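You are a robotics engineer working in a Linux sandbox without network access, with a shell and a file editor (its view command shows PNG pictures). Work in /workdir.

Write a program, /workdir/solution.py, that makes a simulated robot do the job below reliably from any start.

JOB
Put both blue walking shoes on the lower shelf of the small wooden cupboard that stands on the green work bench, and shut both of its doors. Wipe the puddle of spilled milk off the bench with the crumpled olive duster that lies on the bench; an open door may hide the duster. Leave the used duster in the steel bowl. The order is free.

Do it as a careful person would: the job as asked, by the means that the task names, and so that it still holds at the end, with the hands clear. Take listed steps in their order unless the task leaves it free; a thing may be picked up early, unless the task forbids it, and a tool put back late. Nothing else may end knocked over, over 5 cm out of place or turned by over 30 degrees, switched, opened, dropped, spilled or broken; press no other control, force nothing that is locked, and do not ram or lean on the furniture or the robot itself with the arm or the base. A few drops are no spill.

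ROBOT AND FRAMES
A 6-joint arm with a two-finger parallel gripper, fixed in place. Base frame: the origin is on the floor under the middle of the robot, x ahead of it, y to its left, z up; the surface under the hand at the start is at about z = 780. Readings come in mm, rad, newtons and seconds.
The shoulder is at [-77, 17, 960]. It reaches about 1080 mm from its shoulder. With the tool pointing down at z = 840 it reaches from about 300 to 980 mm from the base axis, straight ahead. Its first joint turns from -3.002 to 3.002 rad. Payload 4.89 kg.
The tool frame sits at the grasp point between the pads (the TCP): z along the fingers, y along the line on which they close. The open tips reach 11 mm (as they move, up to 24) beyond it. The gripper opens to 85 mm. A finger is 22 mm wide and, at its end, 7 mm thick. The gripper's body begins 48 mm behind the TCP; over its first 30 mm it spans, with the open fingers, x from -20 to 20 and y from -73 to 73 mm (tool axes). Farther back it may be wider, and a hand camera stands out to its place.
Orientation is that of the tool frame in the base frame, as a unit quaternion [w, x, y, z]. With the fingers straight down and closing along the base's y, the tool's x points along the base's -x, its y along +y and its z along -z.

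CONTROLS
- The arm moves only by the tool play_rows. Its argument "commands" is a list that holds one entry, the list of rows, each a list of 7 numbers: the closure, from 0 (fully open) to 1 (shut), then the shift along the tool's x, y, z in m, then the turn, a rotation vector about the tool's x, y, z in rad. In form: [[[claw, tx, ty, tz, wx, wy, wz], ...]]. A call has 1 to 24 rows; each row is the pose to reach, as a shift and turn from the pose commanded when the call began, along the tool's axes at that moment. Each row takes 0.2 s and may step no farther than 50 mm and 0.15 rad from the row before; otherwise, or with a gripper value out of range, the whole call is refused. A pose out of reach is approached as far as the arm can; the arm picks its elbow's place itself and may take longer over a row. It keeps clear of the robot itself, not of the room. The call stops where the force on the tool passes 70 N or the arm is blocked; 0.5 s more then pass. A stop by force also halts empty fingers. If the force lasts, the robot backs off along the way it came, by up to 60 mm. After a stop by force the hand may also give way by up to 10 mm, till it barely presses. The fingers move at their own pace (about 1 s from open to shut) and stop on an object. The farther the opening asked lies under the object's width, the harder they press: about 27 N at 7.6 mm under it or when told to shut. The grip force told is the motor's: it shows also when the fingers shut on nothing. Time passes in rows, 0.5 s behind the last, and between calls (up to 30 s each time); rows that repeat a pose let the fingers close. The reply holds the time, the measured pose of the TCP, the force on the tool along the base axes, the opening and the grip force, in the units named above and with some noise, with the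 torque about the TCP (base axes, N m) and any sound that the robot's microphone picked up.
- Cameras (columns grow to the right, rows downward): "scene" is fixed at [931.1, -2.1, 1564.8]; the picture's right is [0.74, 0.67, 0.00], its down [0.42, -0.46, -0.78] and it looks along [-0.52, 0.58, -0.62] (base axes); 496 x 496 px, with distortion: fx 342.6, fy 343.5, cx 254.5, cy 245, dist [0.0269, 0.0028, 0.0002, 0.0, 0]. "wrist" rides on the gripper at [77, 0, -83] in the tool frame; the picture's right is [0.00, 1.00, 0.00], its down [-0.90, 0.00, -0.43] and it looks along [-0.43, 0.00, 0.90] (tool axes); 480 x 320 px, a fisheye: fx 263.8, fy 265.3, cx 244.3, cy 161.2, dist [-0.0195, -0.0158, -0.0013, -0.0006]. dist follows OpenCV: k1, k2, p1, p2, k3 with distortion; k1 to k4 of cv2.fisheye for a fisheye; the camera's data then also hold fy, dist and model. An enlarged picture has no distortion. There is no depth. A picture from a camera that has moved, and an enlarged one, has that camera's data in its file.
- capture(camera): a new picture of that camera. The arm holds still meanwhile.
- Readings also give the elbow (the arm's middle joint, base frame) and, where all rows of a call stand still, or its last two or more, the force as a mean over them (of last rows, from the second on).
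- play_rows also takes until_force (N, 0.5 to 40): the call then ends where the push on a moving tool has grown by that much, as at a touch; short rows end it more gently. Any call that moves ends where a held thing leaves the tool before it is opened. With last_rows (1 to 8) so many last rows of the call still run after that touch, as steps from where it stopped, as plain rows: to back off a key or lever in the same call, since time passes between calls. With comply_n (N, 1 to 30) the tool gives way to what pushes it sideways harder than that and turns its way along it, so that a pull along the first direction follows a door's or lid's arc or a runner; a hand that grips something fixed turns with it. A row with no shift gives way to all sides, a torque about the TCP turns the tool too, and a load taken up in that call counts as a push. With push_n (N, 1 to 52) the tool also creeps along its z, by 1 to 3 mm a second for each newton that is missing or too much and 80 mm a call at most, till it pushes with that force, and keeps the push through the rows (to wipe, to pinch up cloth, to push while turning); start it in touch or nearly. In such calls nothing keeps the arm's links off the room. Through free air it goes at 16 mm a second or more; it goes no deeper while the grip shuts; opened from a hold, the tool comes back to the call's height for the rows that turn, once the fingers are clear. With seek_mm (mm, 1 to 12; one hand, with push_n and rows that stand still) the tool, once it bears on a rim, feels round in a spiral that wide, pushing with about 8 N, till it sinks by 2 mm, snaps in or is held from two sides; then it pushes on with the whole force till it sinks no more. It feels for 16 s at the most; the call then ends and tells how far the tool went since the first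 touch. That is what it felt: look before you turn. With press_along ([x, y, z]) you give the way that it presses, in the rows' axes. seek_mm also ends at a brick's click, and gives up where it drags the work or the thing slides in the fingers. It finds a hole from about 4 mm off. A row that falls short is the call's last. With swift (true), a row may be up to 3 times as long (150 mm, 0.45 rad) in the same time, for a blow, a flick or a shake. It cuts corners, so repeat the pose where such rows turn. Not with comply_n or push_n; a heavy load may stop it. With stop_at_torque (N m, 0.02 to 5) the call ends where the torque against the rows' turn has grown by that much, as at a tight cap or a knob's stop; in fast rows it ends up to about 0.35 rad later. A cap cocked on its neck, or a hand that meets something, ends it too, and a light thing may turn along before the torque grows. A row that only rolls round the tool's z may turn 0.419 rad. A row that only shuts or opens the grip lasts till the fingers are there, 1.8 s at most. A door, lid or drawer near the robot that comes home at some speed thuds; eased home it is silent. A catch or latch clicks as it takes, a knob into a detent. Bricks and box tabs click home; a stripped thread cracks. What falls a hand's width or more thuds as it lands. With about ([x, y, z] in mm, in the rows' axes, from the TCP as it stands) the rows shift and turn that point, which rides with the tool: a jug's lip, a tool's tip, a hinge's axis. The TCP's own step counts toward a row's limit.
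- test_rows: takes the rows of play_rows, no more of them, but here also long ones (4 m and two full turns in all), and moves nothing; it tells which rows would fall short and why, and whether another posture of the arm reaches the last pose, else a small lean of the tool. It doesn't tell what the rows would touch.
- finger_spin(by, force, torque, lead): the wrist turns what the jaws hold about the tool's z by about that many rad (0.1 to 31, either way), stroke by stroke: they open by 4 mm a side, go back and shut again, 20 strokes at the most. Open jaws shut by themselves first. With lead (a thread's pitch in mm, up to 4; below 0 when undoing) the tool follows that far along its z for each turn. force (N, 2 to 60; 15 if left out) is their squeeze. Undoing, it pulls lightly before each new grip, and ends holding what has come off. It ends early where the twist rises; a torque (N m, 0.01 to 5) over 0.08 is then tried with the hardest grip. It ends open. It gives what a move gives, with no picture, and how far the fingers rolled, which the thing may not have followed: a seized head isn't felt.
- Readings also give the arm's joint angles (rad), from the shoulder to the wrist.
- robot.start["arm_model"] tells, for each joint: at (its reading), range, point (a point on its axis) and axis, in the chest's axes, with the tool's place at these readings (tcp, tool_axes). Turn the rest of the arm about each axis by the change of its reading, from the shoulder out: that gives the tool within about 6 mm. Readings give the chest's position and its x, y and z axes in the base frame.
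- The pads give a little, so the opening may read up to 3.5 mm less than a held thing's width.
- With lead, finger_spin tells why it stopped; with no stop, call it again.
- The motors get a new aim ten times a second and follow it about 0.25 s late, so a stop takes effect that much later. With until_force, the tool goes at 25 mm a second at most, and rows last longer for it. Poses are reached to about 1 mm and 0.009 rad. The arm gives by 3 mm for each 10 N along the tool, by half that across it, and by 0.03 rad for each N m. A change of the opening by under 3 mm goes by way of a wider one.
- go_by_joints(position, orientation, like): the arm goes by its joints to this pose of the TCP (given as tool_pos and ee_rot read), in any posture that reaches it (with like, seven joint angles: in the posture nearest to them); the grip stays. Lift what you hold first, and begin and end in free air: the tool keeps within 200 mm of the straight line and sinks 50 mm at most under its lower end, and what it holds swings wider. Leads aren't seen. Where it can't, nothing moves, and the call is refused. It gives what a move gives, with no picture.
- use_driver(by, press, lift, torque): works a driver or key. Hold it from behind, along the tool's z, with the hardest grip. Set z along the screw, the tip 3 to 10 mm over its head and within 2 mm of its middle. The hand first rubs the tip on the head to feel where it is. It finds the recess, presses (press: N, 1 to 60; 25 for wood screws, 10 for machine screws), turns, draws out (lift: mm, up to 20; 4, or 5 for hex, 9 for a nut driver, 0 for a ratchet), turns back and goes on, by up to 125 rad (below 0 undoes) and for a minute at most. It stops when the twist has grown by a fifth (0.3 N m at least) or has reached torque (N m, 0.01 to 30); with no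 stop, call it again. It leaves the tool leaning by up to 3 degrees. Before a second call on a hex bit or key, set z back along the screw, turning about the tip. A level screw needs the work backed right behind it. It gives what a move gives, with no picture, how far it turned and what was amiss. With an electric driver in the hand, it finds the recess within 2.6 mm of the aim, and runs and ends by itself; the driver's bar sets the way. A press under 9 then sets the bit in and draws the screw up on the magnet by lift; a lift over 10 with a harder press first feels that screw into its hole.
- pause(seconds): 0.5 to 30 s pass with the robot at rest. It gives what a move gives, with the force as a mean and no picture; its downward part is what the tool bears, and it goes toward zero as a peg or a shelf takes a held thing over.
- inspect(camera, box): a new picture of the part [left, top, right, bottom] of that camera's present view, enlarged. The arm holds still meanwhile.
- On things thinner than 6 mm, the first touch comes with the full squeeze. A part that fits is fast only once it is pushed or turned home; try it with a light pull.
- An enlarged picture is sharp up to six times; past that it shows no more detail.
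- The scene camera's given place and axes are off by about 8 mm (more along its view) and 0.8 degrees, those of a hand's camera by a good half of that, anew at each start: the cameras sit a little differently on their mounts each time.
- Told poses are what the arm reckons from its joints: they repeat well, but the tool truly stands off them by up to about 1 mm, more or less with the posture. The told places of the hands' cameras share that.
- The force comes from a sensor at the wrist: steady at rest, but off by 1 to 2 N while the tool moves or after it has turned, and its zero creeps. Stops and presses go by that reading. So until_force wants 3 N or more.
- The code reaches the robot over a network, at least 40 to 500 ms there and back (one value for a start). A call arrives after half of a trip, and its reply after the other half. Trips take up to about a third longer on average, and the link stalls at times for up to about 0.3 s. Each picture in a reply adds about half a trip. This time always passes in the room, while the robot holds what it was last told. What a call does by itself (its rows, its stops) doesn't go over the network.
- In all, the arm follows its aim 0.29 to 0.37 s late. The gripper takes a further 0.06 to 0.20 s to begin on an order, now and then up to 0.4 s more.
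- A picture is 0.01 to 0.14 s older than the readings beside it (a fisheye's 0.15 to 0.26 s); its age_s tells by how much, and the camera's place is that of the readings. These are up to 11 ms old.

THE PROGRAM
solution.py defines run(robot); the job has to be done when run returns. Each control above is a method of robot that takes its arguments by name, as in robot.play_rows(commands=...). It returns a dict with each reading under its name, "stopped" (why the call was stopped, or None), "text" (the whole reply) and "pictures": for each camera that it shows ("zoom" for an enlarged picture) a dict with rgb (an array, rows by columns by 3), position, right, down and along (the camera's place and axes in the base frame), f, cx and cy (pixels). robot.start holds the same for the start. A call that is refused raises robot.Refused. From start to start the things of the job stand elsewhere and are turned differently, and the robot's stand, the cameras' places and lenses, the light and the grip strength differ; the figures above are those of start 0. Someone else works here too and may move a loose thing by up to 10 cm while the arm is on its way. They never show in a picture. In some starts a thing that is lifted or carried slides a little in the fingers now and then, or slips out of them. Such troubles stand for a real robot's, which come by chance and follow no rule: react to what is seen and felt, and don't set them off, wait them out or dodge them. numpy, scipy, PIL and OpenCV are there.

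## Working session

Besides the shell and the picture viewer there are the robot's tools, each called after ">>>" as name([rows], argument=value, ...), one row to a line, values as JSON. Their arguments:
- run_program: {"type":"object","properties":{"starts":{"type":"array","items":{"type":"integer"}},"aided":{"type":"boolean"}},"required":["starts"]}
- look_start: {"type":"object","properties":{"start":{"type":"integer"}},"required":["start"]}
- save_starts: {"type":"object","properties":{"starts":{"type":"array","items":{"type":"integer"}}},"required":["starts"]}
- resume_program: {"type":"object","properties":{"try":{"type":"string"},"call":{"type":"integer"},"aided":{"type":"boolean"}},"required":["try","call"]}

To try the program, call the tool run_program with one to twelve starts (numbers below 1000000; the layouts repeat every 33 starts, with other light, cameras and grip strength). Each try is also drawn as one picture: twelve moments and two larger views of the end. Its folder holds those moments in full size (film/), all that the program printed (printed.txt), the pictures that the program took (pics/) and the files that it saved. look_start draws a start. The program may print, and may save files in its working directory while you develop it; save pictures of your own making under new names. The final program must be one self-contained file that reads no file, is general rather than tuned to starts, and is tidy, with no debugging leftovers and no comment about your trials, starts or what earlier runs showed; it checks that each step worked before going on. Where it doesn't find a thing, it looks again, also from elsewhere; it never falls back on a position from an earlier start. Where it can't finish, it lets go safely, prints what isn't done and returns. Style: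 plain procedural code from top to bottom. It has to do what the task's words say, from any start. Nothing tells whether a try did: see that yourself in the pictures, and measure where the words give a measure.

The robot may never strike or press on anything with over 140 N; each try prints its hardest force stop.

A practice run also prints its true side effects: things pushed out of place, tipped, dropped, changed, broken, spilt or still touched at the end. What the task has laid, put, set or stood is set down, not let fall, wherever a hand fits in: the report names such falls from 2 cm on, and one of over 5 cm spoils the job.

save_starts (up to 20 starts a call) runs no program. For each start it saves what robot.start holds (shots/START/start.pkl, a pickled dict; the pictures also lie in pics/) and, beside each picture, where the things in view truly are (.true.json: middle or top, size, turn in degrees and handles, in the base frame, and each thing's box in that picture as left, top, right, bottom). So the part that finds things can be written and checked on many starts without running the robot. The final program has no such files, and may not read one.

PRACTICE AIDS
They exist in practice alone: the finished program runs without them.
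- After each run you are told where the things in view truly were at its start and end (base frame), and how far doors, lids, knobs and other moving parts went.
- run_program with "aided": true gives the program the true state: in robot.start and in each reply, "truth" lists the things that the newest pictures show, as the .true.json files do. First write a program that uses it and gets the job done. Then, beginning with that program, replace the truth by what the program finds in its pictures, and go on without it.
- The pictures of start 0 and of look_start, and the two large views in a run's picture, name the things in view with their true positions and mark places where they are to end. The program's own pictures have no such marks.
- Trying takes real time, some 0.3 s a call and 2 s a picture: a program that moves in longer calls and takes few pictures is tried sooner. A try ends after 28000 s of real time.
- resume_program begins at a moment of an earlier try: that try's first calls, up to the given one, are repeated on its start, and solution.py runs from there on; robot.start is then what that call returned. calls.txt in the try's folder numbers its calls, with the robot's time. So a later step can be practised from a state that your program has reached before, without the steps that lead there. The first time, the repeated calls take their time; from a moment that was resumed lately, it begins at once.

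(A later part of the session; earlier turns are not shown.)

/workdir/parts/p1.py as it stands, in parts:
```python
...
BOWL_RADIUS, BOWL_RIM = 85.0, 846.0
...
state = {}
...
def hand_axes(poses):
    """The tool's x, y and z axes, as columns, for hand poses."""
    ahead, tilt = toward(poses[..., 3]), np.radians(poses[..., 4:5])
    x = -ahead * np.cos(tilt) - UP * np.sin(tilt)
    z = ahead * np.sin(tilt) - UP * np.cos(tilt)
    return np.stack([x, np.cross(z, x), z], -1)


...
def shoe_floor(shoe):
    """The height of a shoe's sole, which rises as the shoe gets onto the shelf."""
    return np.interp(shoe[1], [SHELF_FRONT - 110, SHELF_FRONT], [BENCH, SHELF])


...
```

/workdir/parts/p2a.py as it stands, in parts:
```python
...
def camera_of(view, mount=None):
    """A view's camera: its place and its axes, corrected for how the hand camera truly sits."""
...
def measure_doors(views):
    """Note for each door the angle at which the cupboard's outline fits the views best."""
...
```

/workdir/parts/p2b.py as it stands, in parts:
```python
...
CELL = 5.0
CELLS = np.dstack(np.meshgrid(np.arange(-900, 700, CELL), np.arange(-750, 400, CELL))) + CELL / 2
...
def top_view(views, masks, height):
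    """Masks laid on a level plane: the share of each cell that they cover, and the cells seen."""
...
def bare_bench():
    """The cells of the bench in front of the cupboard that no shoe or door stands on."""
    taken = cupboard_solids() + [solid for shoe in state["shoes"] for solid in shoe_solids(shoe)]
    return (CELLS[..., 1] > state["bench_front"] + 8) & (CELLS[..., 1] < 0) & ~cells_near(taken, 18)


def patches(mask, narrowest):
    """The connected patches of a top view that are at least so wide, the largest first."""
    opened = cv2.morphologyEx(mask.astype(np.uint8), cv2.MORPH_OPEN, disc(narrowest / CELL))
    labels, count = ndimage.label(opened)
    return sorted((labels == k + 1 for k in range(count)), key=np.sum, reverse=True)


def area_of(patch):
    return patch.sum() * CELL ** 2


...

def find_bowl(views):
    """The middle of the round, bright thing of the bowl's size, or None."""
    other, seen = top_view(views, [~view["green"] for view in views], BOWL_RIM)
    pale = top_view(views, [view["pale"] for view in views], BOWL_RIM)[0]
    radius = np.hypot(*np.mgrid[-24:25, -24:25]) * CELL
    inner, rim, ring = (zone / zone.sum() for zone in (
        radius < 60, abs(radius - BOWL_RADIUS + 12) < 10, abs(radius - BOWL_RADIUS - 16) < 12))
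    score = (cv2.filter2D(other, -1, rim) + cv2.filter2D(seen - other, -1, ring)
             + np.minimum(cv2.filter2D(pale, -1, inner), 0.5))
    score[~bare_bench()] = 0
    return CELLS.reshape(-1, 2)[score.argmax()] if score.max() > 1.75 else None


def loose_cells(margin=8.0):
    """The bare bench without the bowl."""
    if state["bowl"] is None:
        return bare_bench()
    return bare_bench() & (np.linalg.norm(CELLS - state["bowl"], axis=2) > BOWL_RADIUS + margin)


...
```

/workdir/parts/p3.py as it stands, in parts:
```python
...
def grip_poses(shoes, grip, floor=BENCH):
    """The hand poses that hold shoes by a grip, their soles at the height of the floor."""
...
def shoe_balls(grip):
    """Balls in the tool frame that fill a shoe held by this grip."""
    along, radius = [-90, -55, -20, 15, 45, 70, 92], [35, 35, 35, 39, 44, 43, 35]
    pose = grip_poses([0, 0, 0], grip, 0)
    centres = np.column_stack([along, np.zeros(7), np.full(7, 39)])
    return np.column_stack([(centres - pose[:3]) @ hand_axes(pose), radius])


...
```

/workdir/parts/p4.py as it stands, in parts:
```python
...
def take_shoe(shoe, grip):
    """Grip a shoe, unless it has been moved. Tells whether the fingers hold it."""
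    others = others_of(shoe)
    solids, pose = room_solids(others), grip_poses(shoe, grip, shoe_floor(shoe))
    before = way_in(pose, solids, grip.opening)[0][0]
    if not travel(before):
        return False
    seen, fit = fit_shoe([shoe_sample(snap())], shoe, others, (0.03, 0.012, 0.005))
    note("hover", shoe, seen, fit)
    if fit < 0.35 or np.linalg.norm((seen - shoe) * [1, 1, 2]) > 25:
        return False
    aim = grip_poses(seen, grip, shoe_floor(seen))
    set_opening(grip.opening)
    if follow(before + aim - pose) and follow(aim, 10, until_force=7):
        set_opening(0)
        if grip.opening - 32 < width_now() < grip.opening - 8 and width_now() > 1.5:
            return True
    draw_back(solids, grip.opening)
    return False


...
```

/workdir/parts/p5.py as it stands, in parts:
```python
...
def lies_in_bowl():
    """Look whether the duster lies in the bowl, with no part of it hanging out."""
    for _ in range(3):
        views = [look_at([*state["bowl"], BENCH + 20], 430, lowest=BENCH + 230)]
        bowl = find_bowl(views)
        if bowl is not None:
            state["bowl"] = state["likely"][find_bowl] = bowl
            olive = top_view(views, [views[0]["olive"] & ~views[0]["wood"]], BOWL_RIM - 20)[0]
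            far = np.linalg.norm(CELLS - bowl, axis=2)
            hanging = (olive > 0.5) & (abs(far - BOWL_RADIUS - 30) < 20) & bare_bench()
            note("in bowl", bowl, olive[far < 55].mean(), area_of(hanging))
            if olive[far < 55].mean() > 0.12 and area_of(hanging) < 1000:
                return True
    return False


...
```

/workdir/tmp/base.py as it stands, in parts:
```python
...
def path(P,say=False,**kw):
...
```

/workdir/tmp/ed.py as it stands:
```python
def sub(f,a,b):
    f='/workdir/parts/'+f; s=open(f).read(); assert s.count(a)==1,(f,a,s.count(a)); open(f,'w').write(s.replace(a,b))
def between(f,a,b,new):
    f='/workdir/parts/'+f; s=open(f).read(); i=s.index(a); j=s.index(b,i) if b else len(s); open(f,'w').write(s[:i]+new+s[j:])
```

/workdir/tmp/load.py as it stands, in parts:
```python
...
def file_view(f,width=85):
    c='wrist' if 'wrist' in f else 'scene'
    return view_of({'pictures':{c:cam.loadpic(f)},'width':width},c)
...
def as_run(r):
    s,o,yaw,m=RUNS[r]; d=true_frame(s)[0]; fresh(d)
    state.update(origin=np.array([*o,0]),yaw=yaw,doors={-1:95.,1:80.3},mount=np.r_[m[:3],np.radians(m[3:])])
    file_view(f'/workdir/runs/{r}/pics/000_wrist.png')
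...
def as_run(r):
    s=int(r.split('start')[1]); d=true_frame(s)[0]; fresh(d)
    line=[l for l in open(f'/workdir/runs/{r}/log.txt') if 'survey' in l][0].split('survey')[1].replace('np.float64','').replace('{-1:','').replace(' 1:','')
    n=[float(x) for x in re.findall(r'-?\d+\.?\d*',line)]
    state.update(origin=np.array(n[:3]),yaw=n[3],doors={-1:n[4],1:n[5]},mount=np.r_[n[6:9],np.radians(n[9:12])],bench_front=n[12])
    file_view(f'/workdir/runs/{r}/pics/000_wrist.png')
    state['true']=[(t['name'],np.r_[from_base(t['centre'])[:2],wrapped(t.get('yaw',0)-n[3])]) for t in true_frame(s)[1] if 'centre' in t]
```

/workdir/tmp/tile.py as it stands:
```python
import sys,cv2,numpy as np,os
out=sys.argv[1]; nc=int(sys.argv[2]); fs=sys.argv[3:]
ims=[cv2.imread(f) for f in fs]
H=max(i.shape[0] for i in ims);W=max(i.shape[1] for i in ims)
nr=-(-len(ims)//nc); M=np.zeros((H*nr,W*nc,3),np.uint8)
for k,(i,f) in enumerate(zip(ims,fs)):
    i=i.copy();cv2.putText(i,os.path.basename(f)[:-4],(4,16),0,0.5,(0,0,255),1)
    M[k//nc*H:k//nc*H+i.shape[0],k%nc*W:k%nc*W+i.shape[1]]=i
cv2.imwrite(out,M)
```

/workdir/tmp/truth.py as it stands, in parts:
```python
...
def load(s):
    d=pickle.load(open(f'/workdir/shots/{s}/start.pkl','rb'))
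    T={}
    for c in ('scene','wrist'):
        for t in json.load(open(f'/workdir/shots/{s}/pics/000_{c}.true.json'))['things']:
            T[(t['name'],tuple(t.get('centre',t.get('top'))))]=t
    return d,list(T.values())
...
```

```bash
cd /workdir; for s in 76 77 83; do echo == $s; grep -v "survey\|down \|tip \|hover" runs/014_start$s/log.txt | sed 's/np.float64//g; s/stopped in row//' | cut -c1-150; done
```

```text
== 76
[39|65] shoes [ -85.7 -185.   262.7] [ 181.5 -275.4  277.1]
[39|68] move [ -85.7 -185.   262.7] (-35, 0, 36, 0, 1, 85) [ -60. -160. -210.] 2
[71|110] carried True [ -59.8 -160.2 -209.8] 67.6 67.6
[75|115]    ! [ -29.5 -177.8  816.6  -29.8   -0.4] w 67.6 [0.2, -0.4, -1.8]  14: TOUCH 
[82|127] shoes [ -59.  -157.5  150.6] [ 183.2 -274.6  277.7]
[82|128] move [ -59.  -157.5  150.6] (-38, 0, 44, 28, 0, 85) [-70.  77.  90.] 2
[114|169] carried True [-71.   77.1  90.1] 67.6 67.6
[116|173]    ! [-70.7  39.4 844.   90.1  28.3] w 67.6 [0.3, 1.0, -1.0]  8: TOUCH 
[128|193] shoes [-68.8  79.3  90.6] [ 182.5 -274.7  277.3]
[155|232] shoes [-69.2 177.1  91.4] [ 183.2 -273.3  277.4]
[155|233] move [ 183.2 -273.3  277.4] (-52, -26, 58, 0, 0, 30) [  60. -160.   30.] 3
[182|267] carried True [  60.4 -159.6   29.8] 7.1 7.1
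[186|272]    ! [  28.1 -208.4  839.7   30.2    0.1] w 7.1 [0.5, 0.1, -2.0]  14: TOUCH 
[202|296] shoes [-65.8 179.1  87.9] [  46.5 -156.4   40.2]
[202|296] move [  46.5 -156.4   40.2] (-38, 0, 44, 28, 0, 85) [50.2 88.1 83. ] 2
[232|333] carried True [49.  87.9 83.1] 68.3 68.3
[235|337]    ! [ 44.3  50.8 842.7  83.1  28.5] w 68.3 [0.3, 0.1, 0.2]  10: TOUCH 
[243|351] shoes [-66.3 177.7  89.5] [47.2 91.2 84.3]
[261|375] shoes [-65.6 179.5  88. ] [ 62.8 178.5  80.2]
[267|384] doors {-1: (93.0), 1: (91.0)}
[267|384] door -1 93.0 [[  50.   90.   55. 1100.  248.]] 15.17
[293|423]    ! [ -22.3  -35.3 1112.5   89.8   55.1] w 0.0 [-0.7, -0.5, 0.7]  12: TOUCH click
[299|434] doors {-1: (1.0), 1: (91.0)}
[299|434] door 1 91.0 [[ 130.   90.   55. 1100.  248.]] 15.25
[326|473]    ! [  22.   -35.3 1112.6   89.8   55.1] w 0.0 [0.3, -0.9, 0.1]  11: TOUCH click
[331|484] doors {-1: (0.0), 1: (0.0)}
[341|500] puddle [-235.3 -382. ] 217 bowl [-497.5 -427.5]
[352|517] duster [-409.4 -161.5] [-410.1 -165.5]
[366|737] pinched 4.8
[372|898]    ! [-220.  -384.5  809.5   60.3    0.2] w 4.8 [-0.3, -0.3, 2.2]  6: TOUCH 
[372|898] rub [-232.5 -385. ] 809.5 269
[442|2871] milk 33 33 [-282.  -354.3]
[446|2943] milk 19 19 [-286.7 -318.3]
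[450|3033] milk 19 19 [-286.7 -318.3]
[455|3112] milk 19 19 [-286.7 -318.3]
[460|3239]    ! [-275.8 -317.1  807.3  240.     0. ] w 4.8 [-0.7, -0.3, 2.2]  6: TOUCH 
[460|3239] rub [-287.5 -317.5] 807.3 45
[478|3532] milk 0 0 
[481|3557] bowl [-497.5 -427.5]
[500|3662] in bowl [-497.5 -427.5] 0.62 0.0
== 77
[35|62] shoes [-189.7 -155.5  117.3] [  85.8 -297.1  160. ]
[35|63] move [-189.7 -155.5  117.3] (-38, 0, 44, 28, 0, 85) [-55.  77.  90.] 2
[63|101] carried True [-55.7  77.1  90.5] 67.7 67.7
[65|105]    ! [-55.6  39.5 843.5  90.6  28.3] w 67.7 [0.1, -0.1, 0.0]  9: TOUCH 
[78|125] shoes [-52.5  79.4  91. ] [  85.7 -294.1  160.3]
[102|157] shoes [-51.9 180.6  91. ] [  84.4 -293.1  160.1]
[102|157] move [  84.4 -293.1  160.1] (-38, 0, 44, 28, 0, 85) [-160.2   76.1   97. ] 3
[137|205] carried True [-159.9   75.9   96.9] 67.7 67.7
[139|209]    ! [-155.2   38.7  842.7   96.9   28.3] w 67.7 [0.3, 0.4, -1.6]  9: TOUCH 
[147|221] shoes [-161.    79.3   98.1] [-48.7 178.7  89.1]
[165|248] shoes [-169.   176.2   95.7] [-51.2 180.5  90.7]
[172|259] doors {-1: (95.0), 1: (81.0)}
[172|259] door -1 95.0 [[  50.   90.   55. 1100.  248.]] 14.46
[198|298]    ! [ -22.6  -37.4 1113.1   89.7   54.9] w 0.0 [-1.0, -1.0, 1.6]  11: TOUCH click
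[204|308] doors {-1: (1.0), 1: (82.0)}
[204|308] door 1 82.0 [[ 120.   90.   55. 1100.  248.]] 15.25
[226|340]    ! [  22.4  -38.9 1112.4   90.8   55.1] w 0.0 [0.7, 0.5, -0.1]  click
[228|342]    ! [  22.4  -37.5 1113.7   90.2   55. ] w 0.0 [-1.4, -0.5, 0.5]  5: TOUCH 
[233|352] doors {-1: (0.0), 1: (1.0)}
[243|368] puddle [-237.6 -384. ] 227 bowl [-457.5 -382.5]
[252|382] duster [-411.2 -166.4] [-410.5 -168.5]
[266|594] pinched 4.4
[272|709]    ! [-221.3 -386.2  808.3   60.     0.2] w 4.4 [0.0, -0.4, 2.4]  6: TOUCH 
[272|709] rub [-235.  -387.5] 808.3 265
[341|2801] milk 2 0 [-342.5 -355. ]
[344|2866] bowl [-462.5 -382.5]
[364|3107] in bowl [-802.5 -387.5] 0.0 0.0
== 83
[44|68] shoes [ -59.9 -334.8  245. ] [ 218.8 -438.4  322. ]
[44|70] move [ -59.9 -334.8  245. ] (-38, 0, 44, 28, 0, 85) [-85.  77.  90.] 3
[68|99]    ! [ -45.3 -296.5  827.1  245.1   27.9] w 85.1 [-1.1, 0.6, 0.6]  11: TOUCH 
[78|117] shoes [-137.  -329.   240.5] [ 220.7 -435.5  322.7]
[78|118] move [-137.  -329.   240.5] (-38, 0, 44, 28, 0, 85) [-85.  77.  90.] 3
[104|158]    ! [ -88.5 -242.4  865.2  231.7   28.1] w 52.4 [0.9, 0.7, 1.0]  3: TOUCH 
[104|158] carried False [-112.  -272.2  231.7] 68.0 52.4
[105|162]    ! [ -88.5 -242.4  865.2  231.7   28.1] w 52.4 [-0.1, 0.4, 0.5]  3: TOUCH 
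[116|179] shoes [-110.6 -266.   232. ] [ 220.8 -435.8  322.2]
[116|180] move [-110.6 -266.   232. ] (-38, 0, 44, 28, 0, 85) [-85.  77.  90.] 2
[137|208] carried False [-117.3 -272.3  230.4] 68.9 51.9
[138|210]    ! [ -93.1 -243.   864.   230.3   28.4] w 51.9 [0.1, 0.6, 0.6]  3: TOUCH 
[148|230] shoes [-107.  -257.2  231.6] [ 221.2 -436.4  322.6]
[148|231] move [-107.  -257.2  231.6] (-38, 0, 44, 28, 0, 85) [-85.  77.  90.] 3
[182|278] carried True [-84.9  76.6  90. ] 68.9 68.9
[185|283]    ! [-85.1  38.8 843.4  90.   28.6] w 68.9 [0.1, 1.0, 0.6]  9: TOUCH 
[201|305] shoes [-82.8  70.3  92. ] [ 220.9 -436.4  321.9]
[231|345] shoes [-84.7 175.   90.4] [ 220.2 -437.   322. ]
[231|345] move [ 220.2 -437.   322. ] (-38, 0, 44, 28, 0, 85) [20.2 76.1 83. ] 3
[271|400] carried True [20.1 76.3 83.2] 68.0 67.5
[274|405]    ! [ 15.3  38.1 845.8  83.1  28.8] w 66.0 [1.3, 0.7, -0.3]  9: TOUCH 
[284|419] shoes [-87.6 176.2  94.5] [19.4 83.2 84.1]
[306|448] shoes [-86.  176.7  93.7] [ 35.1 174.6  81.2]
[313|459] doors {-1: (95.0), 1: (80.0)}
[313|459] door -1 95.0 [[  50.   90.   55. 1100.  248.]] 14.46
[343|504]    ! [ -22.   -33.9 1112.9   90.1   55.2] w 0.0 [-0.5, -0.7, -0.7]  14: TOUCH click
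[350|517] doors {-1: (1.0), 1: (80.0)}
[350|517] door 1 80.0 [[ 120.   90.   55. 1100.  248.]] 15.25
[374|553]    ! [  22.7  -37.  1112.5   90.1   55.1] w 0.0 [0.1, 0.1, 0.3]  click
[376|556]    ! [  22.3  -33.9 1112.7   90.1   55.1] w 0.0 [-0.8, -0.5, -0.4]  6: TOUCH 
[383|569] doors {-1: (0.0), 1: (1.0)}
[397|589] puddle [-242.1 -378.1] 259 bowl [-527.5 -417.5]
[412|610] duster [-415.1 -162.6] [-414.5 -165.5]
[425|760] pinched 4.0
[432|919]    ! [-225.9 -380.1  807.9   59.8    0. ] w 4.0 [-0.1, -0.2, 2.8]  6: TOUCH 
[432|919] rub [-237.5 -380. ] 807.9 310
[517|3435] milk 0 0 
[521|3491] bowl [-527.5 -412.5]
[532|3587]    ! [-527.7 -412.6  818.7  105.1   -0.1] w 4.0 [-0.7, -0.3, 2.7]  11: TOUCH 
[545|3627] in bowl [-527.5 -412.5] 0.65 0.0
```

```bash
cd /workdir && for s in 68 69 70 71 72 73 75 79 80; do echo == $s $(grep -c " move " runs/014_start$s/log.txt) moves; grep "carried False\|failed\|milk\|in bowl\|pinched\|70 N" runs/014_start$s/log.txt | cut -c1-110 | tr '\n' ';'; grep " shoes " runs/014_start$s/log.txt | tail -1; done
```

```text
== 68 2 moves
[282|585] pinched 6.1;[359|3100] milk 363 363 [-197.8 -399.1];[363|3200] milk 43 43 [-239.8 -425.3];[367|3307] milk 0 0 ;[390|3628] in bowl [-557.5 -457.5] 0.49 0.0;[174|290] shoes [-159.8  176.9   90.7] [-40.4 176.7  91.3]
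== 69 2 moves
[278|578] pinched 4.8;[352|3224] milk 290 290 [-193.4 -395.4];[357|3327] milk 3 3 [-272.5 -410.8];[380|3602] in bowl [-507.5 -467.5] 0.55 25.0;[179|267] shoes [ 20.7 180.   88.6] [-95.5 175.1  90.1]
== 70 2 moves
[303|605] pinched 4.7;[378|2693] milk 0 0 ;[405|3062] in bowl [-537.5 -437.5] 0.56 0.0;[202|328] shoes [  8.1 173.2  77.9] [-119.2  177.4   87.5]
== 71 3 moves
[66|105] carried False [-82.2 -48.5  21.4] 66.7 51.6;[356|677] pinched 3.6;[435|3002] milk 0 0 ;[459|3379] in bowl [-897.5 -367.5] 0.07 0.0;[466|3387] in bowl [-567.5 -422.5] 0.49 0.0;[250|360] shoes [  8.6 175.5  88.2] [-123.8  175.1   88.8]
== 72 3 moves
[61|115] carried False [ -74.6 -186.1  -49.6] 68.4 49.2;[314|643] pinched 4.1;[388|2828] milk 5 5 [-352.5 -392.5];[412|3474] in bowl [-587.5 -442.5] 0.59 0.0;[213|343] shoes [-207.5  179.3   93. ] [-81.4 175.5  86.1]
== 73 2 moves
[280|541] pinched 5.2;[355|2510] milk 14 0 [-345.4 -390. ];[359|2591] milk 0 0 ;[385|2974] in bowl [-562.5 -402.5] 0.52 0.0;[181|269] shoes [ 51.4 179.3  78.2] [-77.9 177.4  85.9]
== 75 2 moves
[307|601] pinched 4.8;[386|3425] milk 477 9 [-195.4 -398.7];[391|3565] milk 69 0 [-243.4 -421.1];[396|3664] milk 0 0 ;[421|3883] in bowl [-462.5 -432.5] 0.39 0.0;[199|319] shoes [  8.9 179.6  92.1] [-103.7  176.    93.6]
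== 79 2 moves
[275|559] pinched 4.3;[350|2477] milk 0 0 ;[372|2844] in bowl [-587.5 -442.5] 0.66 0.0;[174|256] shoes [-50.6 176.9  93.7] [-159.1  176.9   88.4]
== 80 2 moves
[275|515] pinched 4.1;[351|2726] milk 0 0 ;[375|3161] in bowl [-627.5 -372.5] 0.71 875.0;[178|262] shoes [-12.1 177.5  88.8] [-129.4  176.1   89.3]
```

```bash
cd /workdir && for s in 76 77 80 71; do ls runs/014_start$s/pics | grep wrist.png | tail -9 | tr '\n' ' '; echo; done; f(){ ls runs/014_start$1/pics/*wrist.png | tail -$2 | head -$3; }; python3 tmp/tile.py tmp/a.png 3 $(f 76 7 5) $(f 77 9 2) $(f 80 1 1) $(f 71 2 1)
```

```text
180_wrist.png 184_wrist.png 212_wrist.png 215_wrist.png 218_wrist.png 221_wrist.png 231_wrist.png 234_wrist.png 244_wrist.png 
183_wrist.png 188_wrist.png 191_wrist.png 194_wrist.png 197_wrist.png 201_wrist.png 204_wrist.png 207_wrist.png 210_wrist.png 
108_wrist.png 119_wrist.png 123_wrist.png 126_wrist.png 131_wrist.png 134_wrist.png 163_wrist.png 166_wrist.png 176_wrist.png 
160_wrist.png 164_wrist.png 167_wrist.png 172_wrist.png 175_wrist.png 203_wrist.png 206_wrist.png 216_wrist.png 219_wrist.png 
```

View /workdir/tmp/a.png

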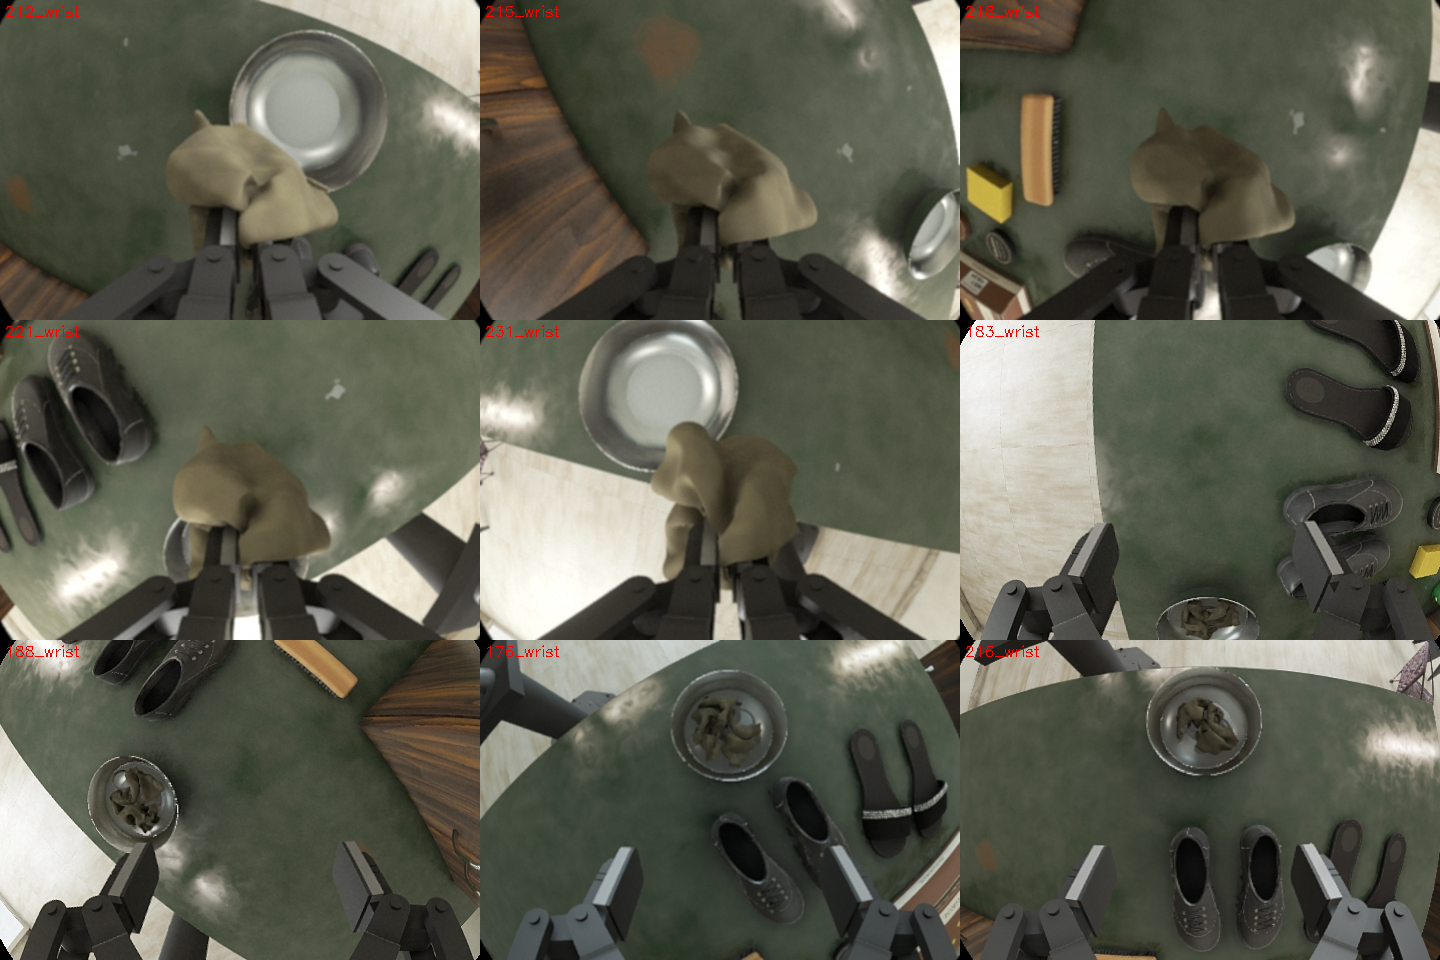

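```bash
cd /workdir && sed -i 's/s=int(r.split(.start.)\[1\]); d=true_frame(s)/s=int(r.split("start")[1])%33; d=true_frame(s)/' tmp/load.py && cat > tmp/t9.py <<'E'
exec(open('/workdir/tmp/load.py').read())
import os
def scores(views):
    other, seen = top_view(views, [~view["green"] for view in views], BOWL_RIM)
    pale = top_view(views, [view["pale"] for view in views], BOWL_RIM)[0]
    radius = np.hypot(*np.mgrid[-24:25, -24:25]) * CELL
    inner, rim, ring = (zone / zone.sum() for zone in (
        radius < 60, abs(radius - BOWL_RADIUS + 12) < 10, abs(radius - BOWL_RADIUS - 16) < 12))
    return np.dstack([cv2.filter2D(other, -1, rim), cv2.filter2D(seen - other, -1, ring), cv2.filter2D(pale, -1, inner),cv2.filter2D(other, -1, inner)])
np.set_printoptions(precision=2)
for r in sorted(os.listdir('/workdir/runs')):
    if not r[:3] in ('013','014'): continue
    as_run(r); state['doors']={-1:0.,1:0.}
    b=[p[:2] for n,p in state['true'] if 'bowl' in n][0]
    fs=sorted(glob.glob(f'/workdir/runs/{r}/pics/*_wrist.png'))
    f=fs[-1] if r!='014_start77' else fs[-11]
    if r=='014_start71': f=fs[-2]
    S=scores([file_view(f)]); s=S[...,0]+S[...,1]+np.minimum(S[...,2],.5); s[~bare_bench()]=0
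    near=np.linalg.norm(CELLS-b,axis=2)<110
    k=np.unravel_index((s*near).argmax(),s.shape); m=np.unravel_index((s*~near).argmax(),s.shape)
    print(r,os.path.basename(f)[:3],'true',int(np.linalg.norm(CELLS[k]-b)),s[k].round(2),S[k],'other',s[m].round(2),S[m])
E
python3 tmp/t9.py
```

```text
013_start1 211 true 1 1.96 [0.96 0.98 0.02 1.  ] other 1.79 [0.86 0.43 0.89 0.95]
013_start15 221 true 4 2.0 [0.96 0.97 0.06 1.  ] other 1.79 [0.93 0.36 0.95 0.98]
013_start16 251 true 4 1.99 [0.95 0.98 0.06 1.  ] other 1.51 [0.55 0.47 0.6  0.63]
013_start20 203 true 3 1.86 [0.96 0.83 0.07 1.  ] other 1.54 [0.51 0.54 0.52 0.52]
013_start24 265 true 5 1.95 [0.95 0.95 0.05 1.  ] other 1.51 [0.52 0.49 0.53 0.55]
013_start30 194 true 4 1.9 [0.93 0.87 0.1  1.  ] other 1.6 [0.47 0.63 0.54 0.55]
013_start31 267 true 3 1.96 [0.97 0.97 0.02 1.  ] other 1.38 [0.57 0.32 0.49 0.67]
013_start8 204 true 2 1.96 [0.95 0.98 0.03 1.  ] other 1.54 [0.83 0.2  0.74 0.81]
014_start68 186 true 2 1.91 [0.94 0.87 0.1  1.  ] other 1.34 [0.45 0.54 0.35 0.37]
014_start69 182 true 2 1.84 [0.97 0.72 0.16 1.  ] other 1.47 [0.71 0.26 0.53 0.7 ]
014_start70 191 true 5 1.81 [0.93 0.87 0.01 1.  ] other 1.79 [0.93 0.36 0.96 1.  ]
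014_start71 216 true 4 1.73 [0.95 0.75 0.03 1.  ] other 1.81 [0.35 0.95 0.5  0.57]
014_start72 202 true 3 1.76 [0.96 0.72 0.07 1.  ] other 1.57 [0.17 0.99 0.42 0.56]
014_start73 185 true 2 1.95 [0.95 0.97 0.02 1.  ] other 1.52 [0.79 0.23 0.52 0.68]
014_start75 193 true 1 2.15 [0.95 0.98 0.23 1.  ] other 1.41 [0.73 0.26 0.41 0.59]
014_start76 244 true 2 1.93 [0.95 0.98 0.   1.  ] other 1.43 [0.75 0.26 0.42 0.61]
014_start77 177 true 4 1.78 [0.97 0.79 0.02 1.  ] other 1.82 [0.6  0.72 0.86 0.87]
014_start79 180 true 3 1.77 [0.95 0.79 0.04 1.  ] other 1.52 [0.83 0.19 0.63 0.83]
014_start80 176 true 1 1.94 [0.95 0.96 0.03 1.  ] other 1.82 [0.52 0.8  0.51 0.79]
014_start83 236 true 2 1.8 [0.95 0.81 0.03 1.  ] other 1.64 [0.52 0.62 0.6  0.69]
```

```bash
cd /workdir && cat > tmp/t9b.py <<'E'
exec(open('/workdir/tmp/t9.py').read().split('for r in')[0])
import pickle
rows=[]
for r in sorted(os.listdir('/workdir/runs')):
    if not r[:3] in ('013','014'): continue
    as_run(r); 
    b=[p[:2] for n,p in state['true'] if 'bowl' in n][0]
    fs=sorted(glob.glob(f'/workdir/runs/{r}/pics/*_wrist.png'))
    sets=[('survey',fs[:5])]+[(os.path.basename(f)[:3],[f]) for f in fs[-10:]]
    for name,ff in sets:
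        if name!='survey': state['doors']={-1:0.,1:0.}
        vs=[file_view(f) for f in ff]
        S=scores(vs); s=S[...,0]*S[...,1]*S[...,3]; s[~bare_bench()]=0
        seen=top_view(vs,[v['free'] for v in vs],BOWL_RIM)[1]
        far=np.linalg.norm(CELLS-b,axis=2); near=far<60
        k=np.unravel_index((s*near).argmax(),s.shape); m=np.unravel_index((s*~near).argmax(),s.shape)
        rows.append((r,name,seen[far<100].mean(),far[k],s[k],S[k][2],s[m],S[m][2],CELLS[m]))
pickle.dump(rows,open('/workdir/tmp/bowl.pkl','wb'))
full=[x for x in rows if x[2]>0.97]
print(len(full),'true',np.percentile([x[4] for x in full],[0,2,10,50]),'err',np.percentile([x[3] for x in full],[50,95,100]))
for x in sorted(full,key=lambda x:x[4])[:6]: print(x[:2],np.array(x[2:8]))
for x in sorted(rows,key=lambda x:-x[6])[:8]: print(x[:2],np.array(x[2:8]),x[8])
for x in sorted([x for x in rows if x[4]>0.55],key=lambda x:-x[3])[:6]: print(x[:2],np.array(x[2:8]))
E
time python3 tmp/t9b.py
```

```text
96 true [0.42 0.5  0.58 0.8 ] err [3.1  6.18 9.26]
('014_start70', '174') [0.98 9.26 0.42 0.74 0.29 0.07]
('014_start69', '172') [1.   2.89 0.47 0.74 0.4  0.  ]
('014_start69', '129') [1.   7.58 0.51 0.69 0.22 0.46]
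('014_start76', '212') [0.98 6.09 0.51 0.74 0.27 0.2 ]
('014_start68', '129') [1.   2.86 0.52 0.69 0.22 0.43]
('014_start68', 'survey') [1.   2.86 0.52 0.75 0.42 0.02]
('013_start1', '201') [ 1.    1.79  0.82  0.67  0.62 -0.  ] [-332.5 -242.5]
('014_start70', '178') [ 1.    9.26  0.58  0.71  0.58 -0.  ] [-337.5 -292.5]
('014_start77', '210') [ 0.   59.    0.    0.    0.52  0.77] [ 162.5 -377.5]
('014_start71', '206') [1.   4.31 0.63 0.71 0.5  0.  ] [-447.5 -227.5]
('014_start79', '170') [1.   3.3  0.65 0.73 0.5  0.  ] [-507.5 -237.5]
('013_start31', '141') [ 0.7  53.79  0.34  0.65  0.49  0.83] [-302.5 -377.5]
('013_start8', '194') [1.   4.85 0.79 0.71 0.49 0.  ] [-227.5 -372.5]
('014_start79', 'survey') [1.   4.92 0.63 0.77 0.48 0.  ] [-897.5  -97.5]
('014_start70', 'survey') [ 1.    9.26  0.86  0.8   0.37 -0.  ]
('014_start70', '178') [ 1.    9.26  0.58  0.71  0.58 -0.  ]
('014_start77', '194') [0.97 6.44 0.62 0.15 0.33 0.71]
('014_start71', '219') [0.9  6.37 0.66 0.18 0.23 0.02]
('014_start76', 'survey') [1.   6.09 0.72 0.76 0.42 0.  ]
('014_start76', '176') [1.   6.09 0.71 0.73 0.25 0.32]
real	0m31.324s
user	1m0.752s
sys	0m0.348s
```

View /workdir/runs/014_start76/film.png

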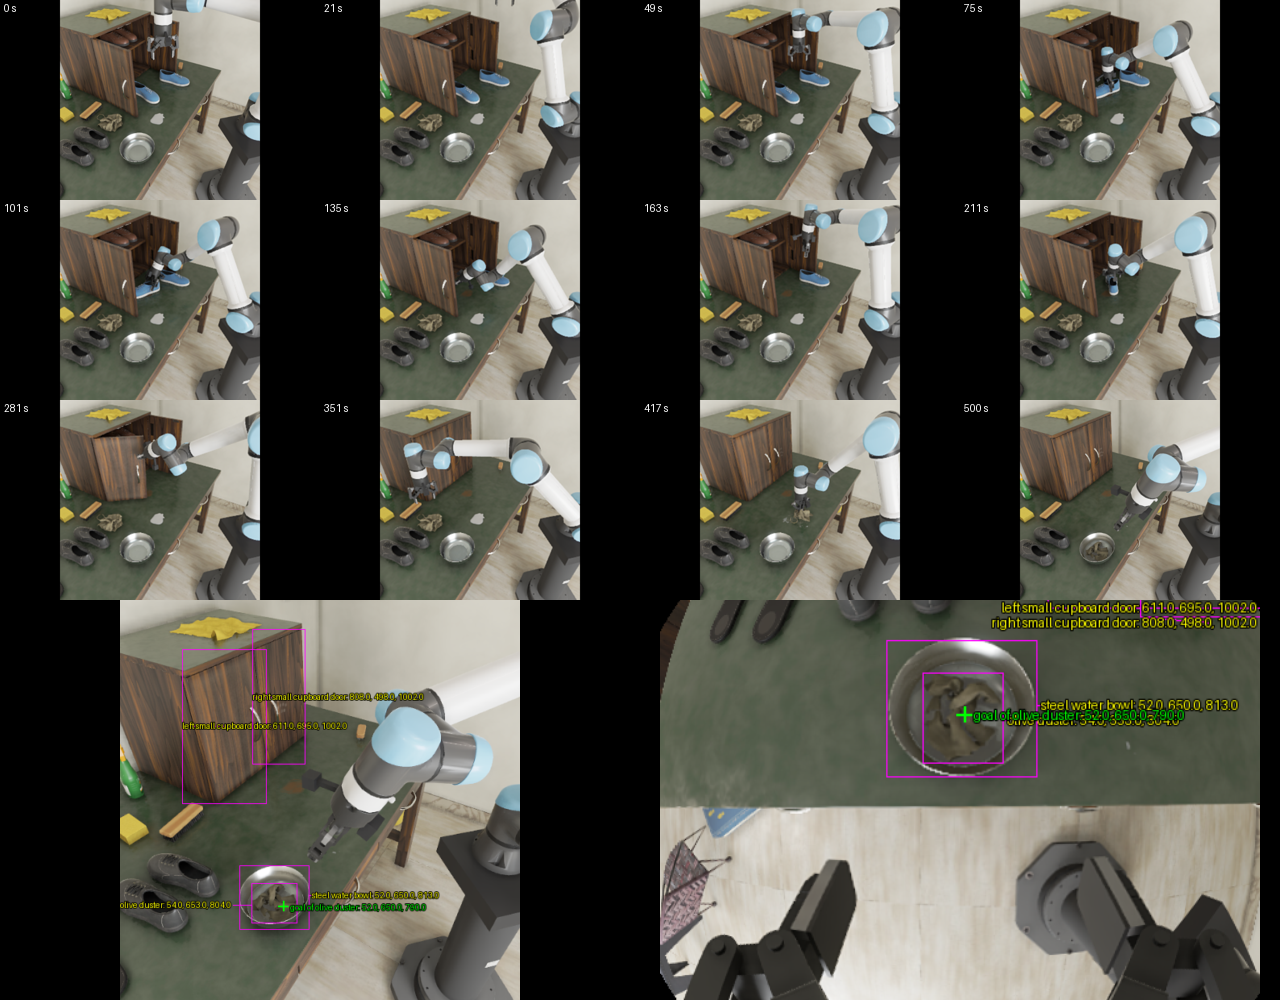

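```bash
cd /workdir && grep -h -A5 "move .*, 30) " runs/01[1-4]*/log.txt | grep -v hover | cut -c1-130 | head -40; cat > tmp/t10.py <<'E'
exec(open('/workdir/tmp/load.py').read())
r='014_start76'; as_run(r); print(state['doors'])
for f in sorted(glob.glob(f'/workdir/runs/{r}/pics/*_wrist.png'))[1:18]:
    v=file_view(f); state['doors']={-1:95.,1:85.}; measure_doors([v]); print(f[-13:-10],camera_of(v)[0],state['doors'][-1],state['doors'][1])
E
python3 tmp/t10.py; grep "survey\|hover" runs/014_start76/log.txt | cut -c1-250
```

```text
[187|223] move [ 179.2 -274.7  277.6] (-52, -26, 58, 0, 0, 30) [ 100. -200.   60.] 3
[217|266] carried True [  99.7 -199.6   60.1] 7.3
[220|272]    ! [  96.5 -257.7  839.    60.     0.2] w 7.3 [-0.1, 0.2, -1.1] stopped in row 14: TOUCH 
[234|291] shoes [-75.8 171.4  89. ] [  89.  -201.3   69.3]
[234|292] move [  89.  -201.3   69.3] (-38, 0, 44, 28, 0, 85) [35.2 76.1 83. ] 2
--
[155|233] move [ 183.2 -273.3  277.4] (-52, -26, 58, 0, 0, 30) [  60. -160.   30.] 3
[182|267] carried True [  60.4 -159.6   29.8] 7.1 7.1
[186|272]    ! [  28.1 -208.4  839.7   30.2    0.1] w 7.1 [0.5, 0.1, -2.0] stopped in row 14: TOUCH 
[202|296] shoes [-65.8 179.1  87.9] [  46.5 -156.4   40.2]
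[202|296] move [  46.5 -156.4   40.2] (-38, 0, 44, 28, 0, 85) [50.2 88.1 83. ] 2
{-1: 94.29, 1: 81.1}
005 [  -7.3 -260.3 1385.5] 93.0 80.0
009 [-150.  -388.7 1386.6] 94.0 85.0
013 [ -27.7 -358.7 1424. ] 95.0 83.0
017 [ 146.9 -341.3 1413.9] 95.0 81.0
021 [ -81.9 -183.1 1333.9] 94.0 81.0
025 [ 183.6 -280.8 1333.3] 95.0 81.0
030 [ -88.5 -223.  1005.5] 93.0 85.0
049 [  50.9 -226.2 1316.7] 93.0 85.0
054 [ 108.4 -250.   956. ] 92.0 85.0
071 [ -68.4 -305.2 1178.6] 91.0 82.0
075 [ 182.3 -271.8 1333.6] 95.0 81.0
085 [ 120.1 -189.3 1177.5] 94.0 85.0
089 [ 163.1 -354.3 1327.3] 93.0 81.0
094 [ 140.6 -152.1 1026.2] 95.0 83.0
110 [-165.1 -226.1 1177.4] 95.0 90.0
114 [  54.6 -161.6 1332.9] 94.0 90.0
118 [ -97.3 -280.   956. ] 95.0 87.0
[22|43] survey [707.3 599.9   0. ] -44.93 94.29 81.1 [-1.2  0.6  7.1] [0.2 0.4 0.5] -550.0 [array([ -85.3, -183.1,  263.4]), array([ 183.9, -274.5,  277.1])] [-497.5 -427.5] 10
[53|85] hover [ -85.7 -185.   262.7] [ -84.5 -186.9  263.7] 0.95
[94|142] hover [ -59.  -157.5  150.6] [ -59.5 -156.9  150.2] 0.9
[166|247] hover [ 183.2 -273.3  277.4] [ 192.3 -274.6  284.4] 0.58
[211|306] hover [  46.5 -156.4   40.2] [  51.  -154.6   40. ] 0.9
```

```bash
cd /workdir && python3 - <<'E'
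import re,glob,numpy as np
rows=[]
for f in sorted(glob.glob('runs/01[2-4]*/log.txt')):
    for l in open(f):
        if ' hover ' in l:
            n=[float(x) for x in re.findall(r'-?\d+\.?\d*',l.split('hover')[1])]
            rows.append((n[6],np.hypot(n[3]-n[0],n[4]-n[1]),n[5]-n[2],f[5:16]))
rows.sort()
for r in rows[:14]: print('%.2f %.1f %.1f %s'%r)
a=np.array([r[:3] for r in rows if r[0]>0.8]); print(len(a),np.percentile(a[:,1],[50,90,100]),np.percentile(abs(a[:,2]),[50,90,100]))
E
cat tmp/plantest.py | head -50
```

```text
0.45 5.6 -2.0 012_start15
0.47 4.6 -0.5 012_start15
0.47 5.1 -1.6 012_start15
0.47 5.4 -2.6 012_start15
0.47 5.5 -2.6 012_start15
0.47 6.0 -2.5 012_start15
0.48 5.0 -1.2 012_start15
0.48 5.0 -1.2 012_start15
0.48 5.0 -1.0 012_start15
0.48 5.1 -1.4 012_start15
0.48 5.5 -2.0 012_start15
0.48 6.1 -1.2 012_start15
0.48 6.2 -1.0 012_start15
0.48 6.2 -2.9 012_start15
58 [ 4.12427251  7.83683377 46.80940077] [0.4 1.  1.3]
exec(open('/workdir/tmp/load.py').read())
np.set_printoptions(precision=0)
def setup(s):
    d,T,o,yaw=true_frame(s); fresh(d)
    state.update(origin=o,yaw=yaw,doors={-1:95.,1:80.})
    state['bowl']=[from_base(t['centre'])[:2] for t in T if 'bowl' in t['name']][0]
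    state['shoes']=[np.r_[from_base(t['centre'])[:2],wrapped(t['yaw']-yaw)] for t in T if t['name']=='walking shoe']
    state['litter']=[post(-240,-385,50,780,825),[400,-224,20,35,5,16,780,825]]
    return d
if __name__=='__main__':
  for s in map(int,sys.argv[1:]):
    d=setup(s); out=f'{s} foot {from_base(state["arm"]["foot"])[:2]}'
    for k in range(7):
        todo=[x for x in state['shoes'] if x[1]<100]
        if not todo: break
        t=time.time(); p=plan_move(todo)
        if p is None: out+=f'\n   FAIL {time.time()-t:.1f}s'; break
        shoe,grip,route=p; place=held_shoe(route[-1],grip); place[2]=wrapped(place[2])
        out+=f'\n   {shoe} -> {place} heel {shoe_front(place):.0f} grip {np.array(grip)} n{len(route)} len {route_length(route):.0f} z{route[0,2]-grip.height-780:.0f} {time.time()-t:.1f}s'
        state['shoes']=others_of(shoe)+[pushed_home(place) if place[1]>-50 else place]
    print(out,flush=True)
```

```bash
cd /workdir && python3 - <<'E'
import re,glob,numpy as np
rows=[]
for f in sorted(glob.glob('runs/01[3-4]*/log.txt')):
    for l in open(f):
        if ' hover ' in l:
            n=[float(x) for x in re.findall(r'-?\d+\.?\d*',l.split('hover')[1])]
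            rows.append((n[6],np.hypot(n[3]-n[0],n[4]-n[1]),n[5]-n[2],f[5:16]))
rows.sort()
for r in rows[:10]: print('%.2f %.1f %.1f %s'%r)
E
python3 tmp/tile.py tmp/a.png 2 runs/014_start76/pics/089_wrist.png runs/014_start76/pics/094_wrist.png runs/014_start76/pics/110_wrist.png runs/014_start76/pics/114_wrist.png
```

```text
0.52 2.8 0.9 014_start73
0.58 9.2 7.0 014_start76
0.58 10.8 -1.8 014_start83
0.60 2.6 1.3 014_start71
0.60 9.3 -1.6 014_start83
0.62 4.5 1.7 014_start72
0.63 1.1 0.7 014_start71
0.63 35.5 32.2 013_start16
0.66 6.3 -0.4 014_start72
0.70 6.0 0.2 014_start83
```

View /workdir/tmp/a.png

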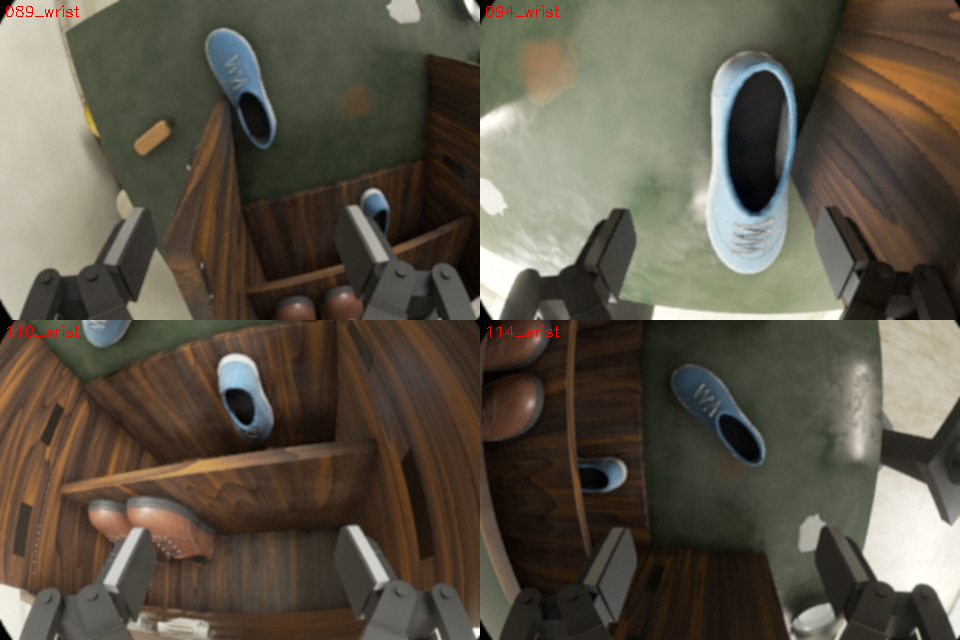

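```bash
cd /workdir && cat > tmp/e.py <<'E'
exec(open('/workdir/tmp/ed.py').read())
sub('p3.py','''    """Balls in the tool frame that fill a shoe held by this grip."""
    along, radius = [-90, -55, -20, 15, 45, 70, 92], [35, 35, 35, 39, 44, 43, 35]
    pose = grip_poses([0, 0, 0], grip, 0)
    centres = np.column_stack([along, np.zeros(7), np.full(7, 39)])
    return np.column_stack([(centres - pose[:3]) @ hand_axes(pose), radius])
''','''    """Balls in the tool frame that fill a shoe held by this grip; held by a wall, it may skew."""
    along, radius = np.array([-90, -55, -20, 15, 45, 70, 92]), [35, 35, 35, 39, 44, 43, 35]
    pose, skew = grip_poses([0, 0, 0], grip, 0), -0.2 * np.sign(grip.aside)
    centres = np.vstack([np.column_stack([along, slope * (along - grip.along), np.full(7, 39)])
                         for slope in {0, skew}])
    return np.column_stack([(centres - pose[:3]) @ hand_axes(pose), np.resize(radius, len(centres))])
''')
sub('p4.py','''    aim = grip_poses(seen, grip, shoe_floor(seen))
''','''    aim = grip_poses(seen, grip, shoe_floor(seen)) if fit > 0.8 else pose
''')
between('p2b.py','def find_bowl','def loose_cells','''def find_bowl(views, empty=True):
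    """The middle of the round thing of the bowl's size, which shines if it is empty; or None."""
    other, seen = top_view(views, [~view["green"] for view in views], BOWL_RIM)
    pale = top_view(views, [view["pale"] for view in views], BOWL_RIM)[0]
    radius = np.hypot(*np.mgrid[-24:25, -24:25]) * CELL
    inner, rim, ring = (zone / zone.sum() for zone in (
        radius < 60, abs(radius - BOWL_RADIUS + 12) < 10, abs(radius - BOWL_RADIUS - 16) < 12))
    score = cv2.filter2D(other, -1, rim) + cv2.filter2D(seen - other, -1, ring)
    if empty:
        score += np.minimum(cv2.filter2D(pale, -1, inner), 0.5) - 0.2
    score[~bare_bench()] = 0
    return CELLS.reshape(-1, 2)[score.argmax()] if score.max() > 1.55 else None


''')
sub('p5.py','''        bowl = find_bowl(views)
        if bowl is not None:
''','''        bowl = find_bowl(views, empty=False)
        if bowl is not None and np.linalg.norm(bowl - state["bowl"]) < 120:
''')
E
python3 tmp/e.py && bash tmp/build.sh && cat > tmp/t9c.py <<'E'
exec(open('/workdir/tmp/load.py').read())
import os
for r in sorted(os.listdir('/workdir/runs')):
    if not r[:3] in ('013','014'): continue
    as_run(r); state['doors']={-1:0.,1:0.}
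    b=[p[:2] for n,p in state['true'] if 'bowl' in n][0]
    fs=sorted(glob.glob(f'/workdir/runs/{r}/pics/*_wrist.png'))
    f=fs[-1] if r!='014_start77' else fs[-11]
    if r=='014_start71': f=fs[-2]
    views=[file_view(f)]; bowl=find_bowl(views,False)
    olive = top_view(views, [views[0]["olive"] & ~views[0]["wood"]], BOWL_RIM - 20)[0]
    far = np.linalg.norm(CELLS - bowl, axis=2)
    hanging = (olive > 0.5) & (abs(far - BOWL_RADIUS - 30) < 20) & bare_bench()
    print(r[9:],int(np.linalg.norm(bowl-b)),olive[far<55].mean().round(2),area_of(hanging),sum(area_of(p) for p in patches(hanging,15)),end=' | ')
E
python3 tmp/t9c.py; python3 tmp/plantest.py $(seq 0 32) > tmp/plan.txt; grep -B1 -c FAIL tmp/plan.txt; grep -c " 30.\]" tmp/plan.txt; grep -B1 -A1 "30.\] n" tmp/plan.txt | cut -c1-150
```

```text
1538 solution.py
1 1 0.6 0.0 0 | 15 1 0.54 0.0 0 | 16 4 0.46 0.0 0 | 20 3 0.52 0.0 0 | 24 5 0.55 0.0 0 | 30 4 0.55 0.0 0 | 31 3 0.64 0.0 0 | 8 2 0.49 0.0 0 | 68 2 0.49 0.0 0 | 69 2 0.55 25.0 0 | 70 5 0.57 0.0 0 | 71 4 0.52 0.0 0 | 72 1 0.6 0.0 0 | 73 2 0.52 0.0 0 | 75 1 0.4 0.0 0 | 76 2 0.62 0.0 0 | 77 4 0.67 0.0 0 | 79 3 0.66 0.0 0 | 80 1 0.71 900.0 825.0 | 83 2 0.65 0.0 0 | 0
6
   [-100. -160.  150.] -> [-85.  77.  90.] heel -48 grip [-38.   0.  44.  28.   0.  85.] n2 len 283 z40 0.6s
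   [ 178. -276.  -83.] -> [  60. -160.   30.] heel -240 grip [-52. -26.  58.   0.   0.  30.] n3 len 429 z40 1.1s
   [  60. -160.   30.] -> [20. 76. 83.] heel -48 grip [-38.   0.  44.  28.   0.  85.] n2 len 270 z40 0.2s
```

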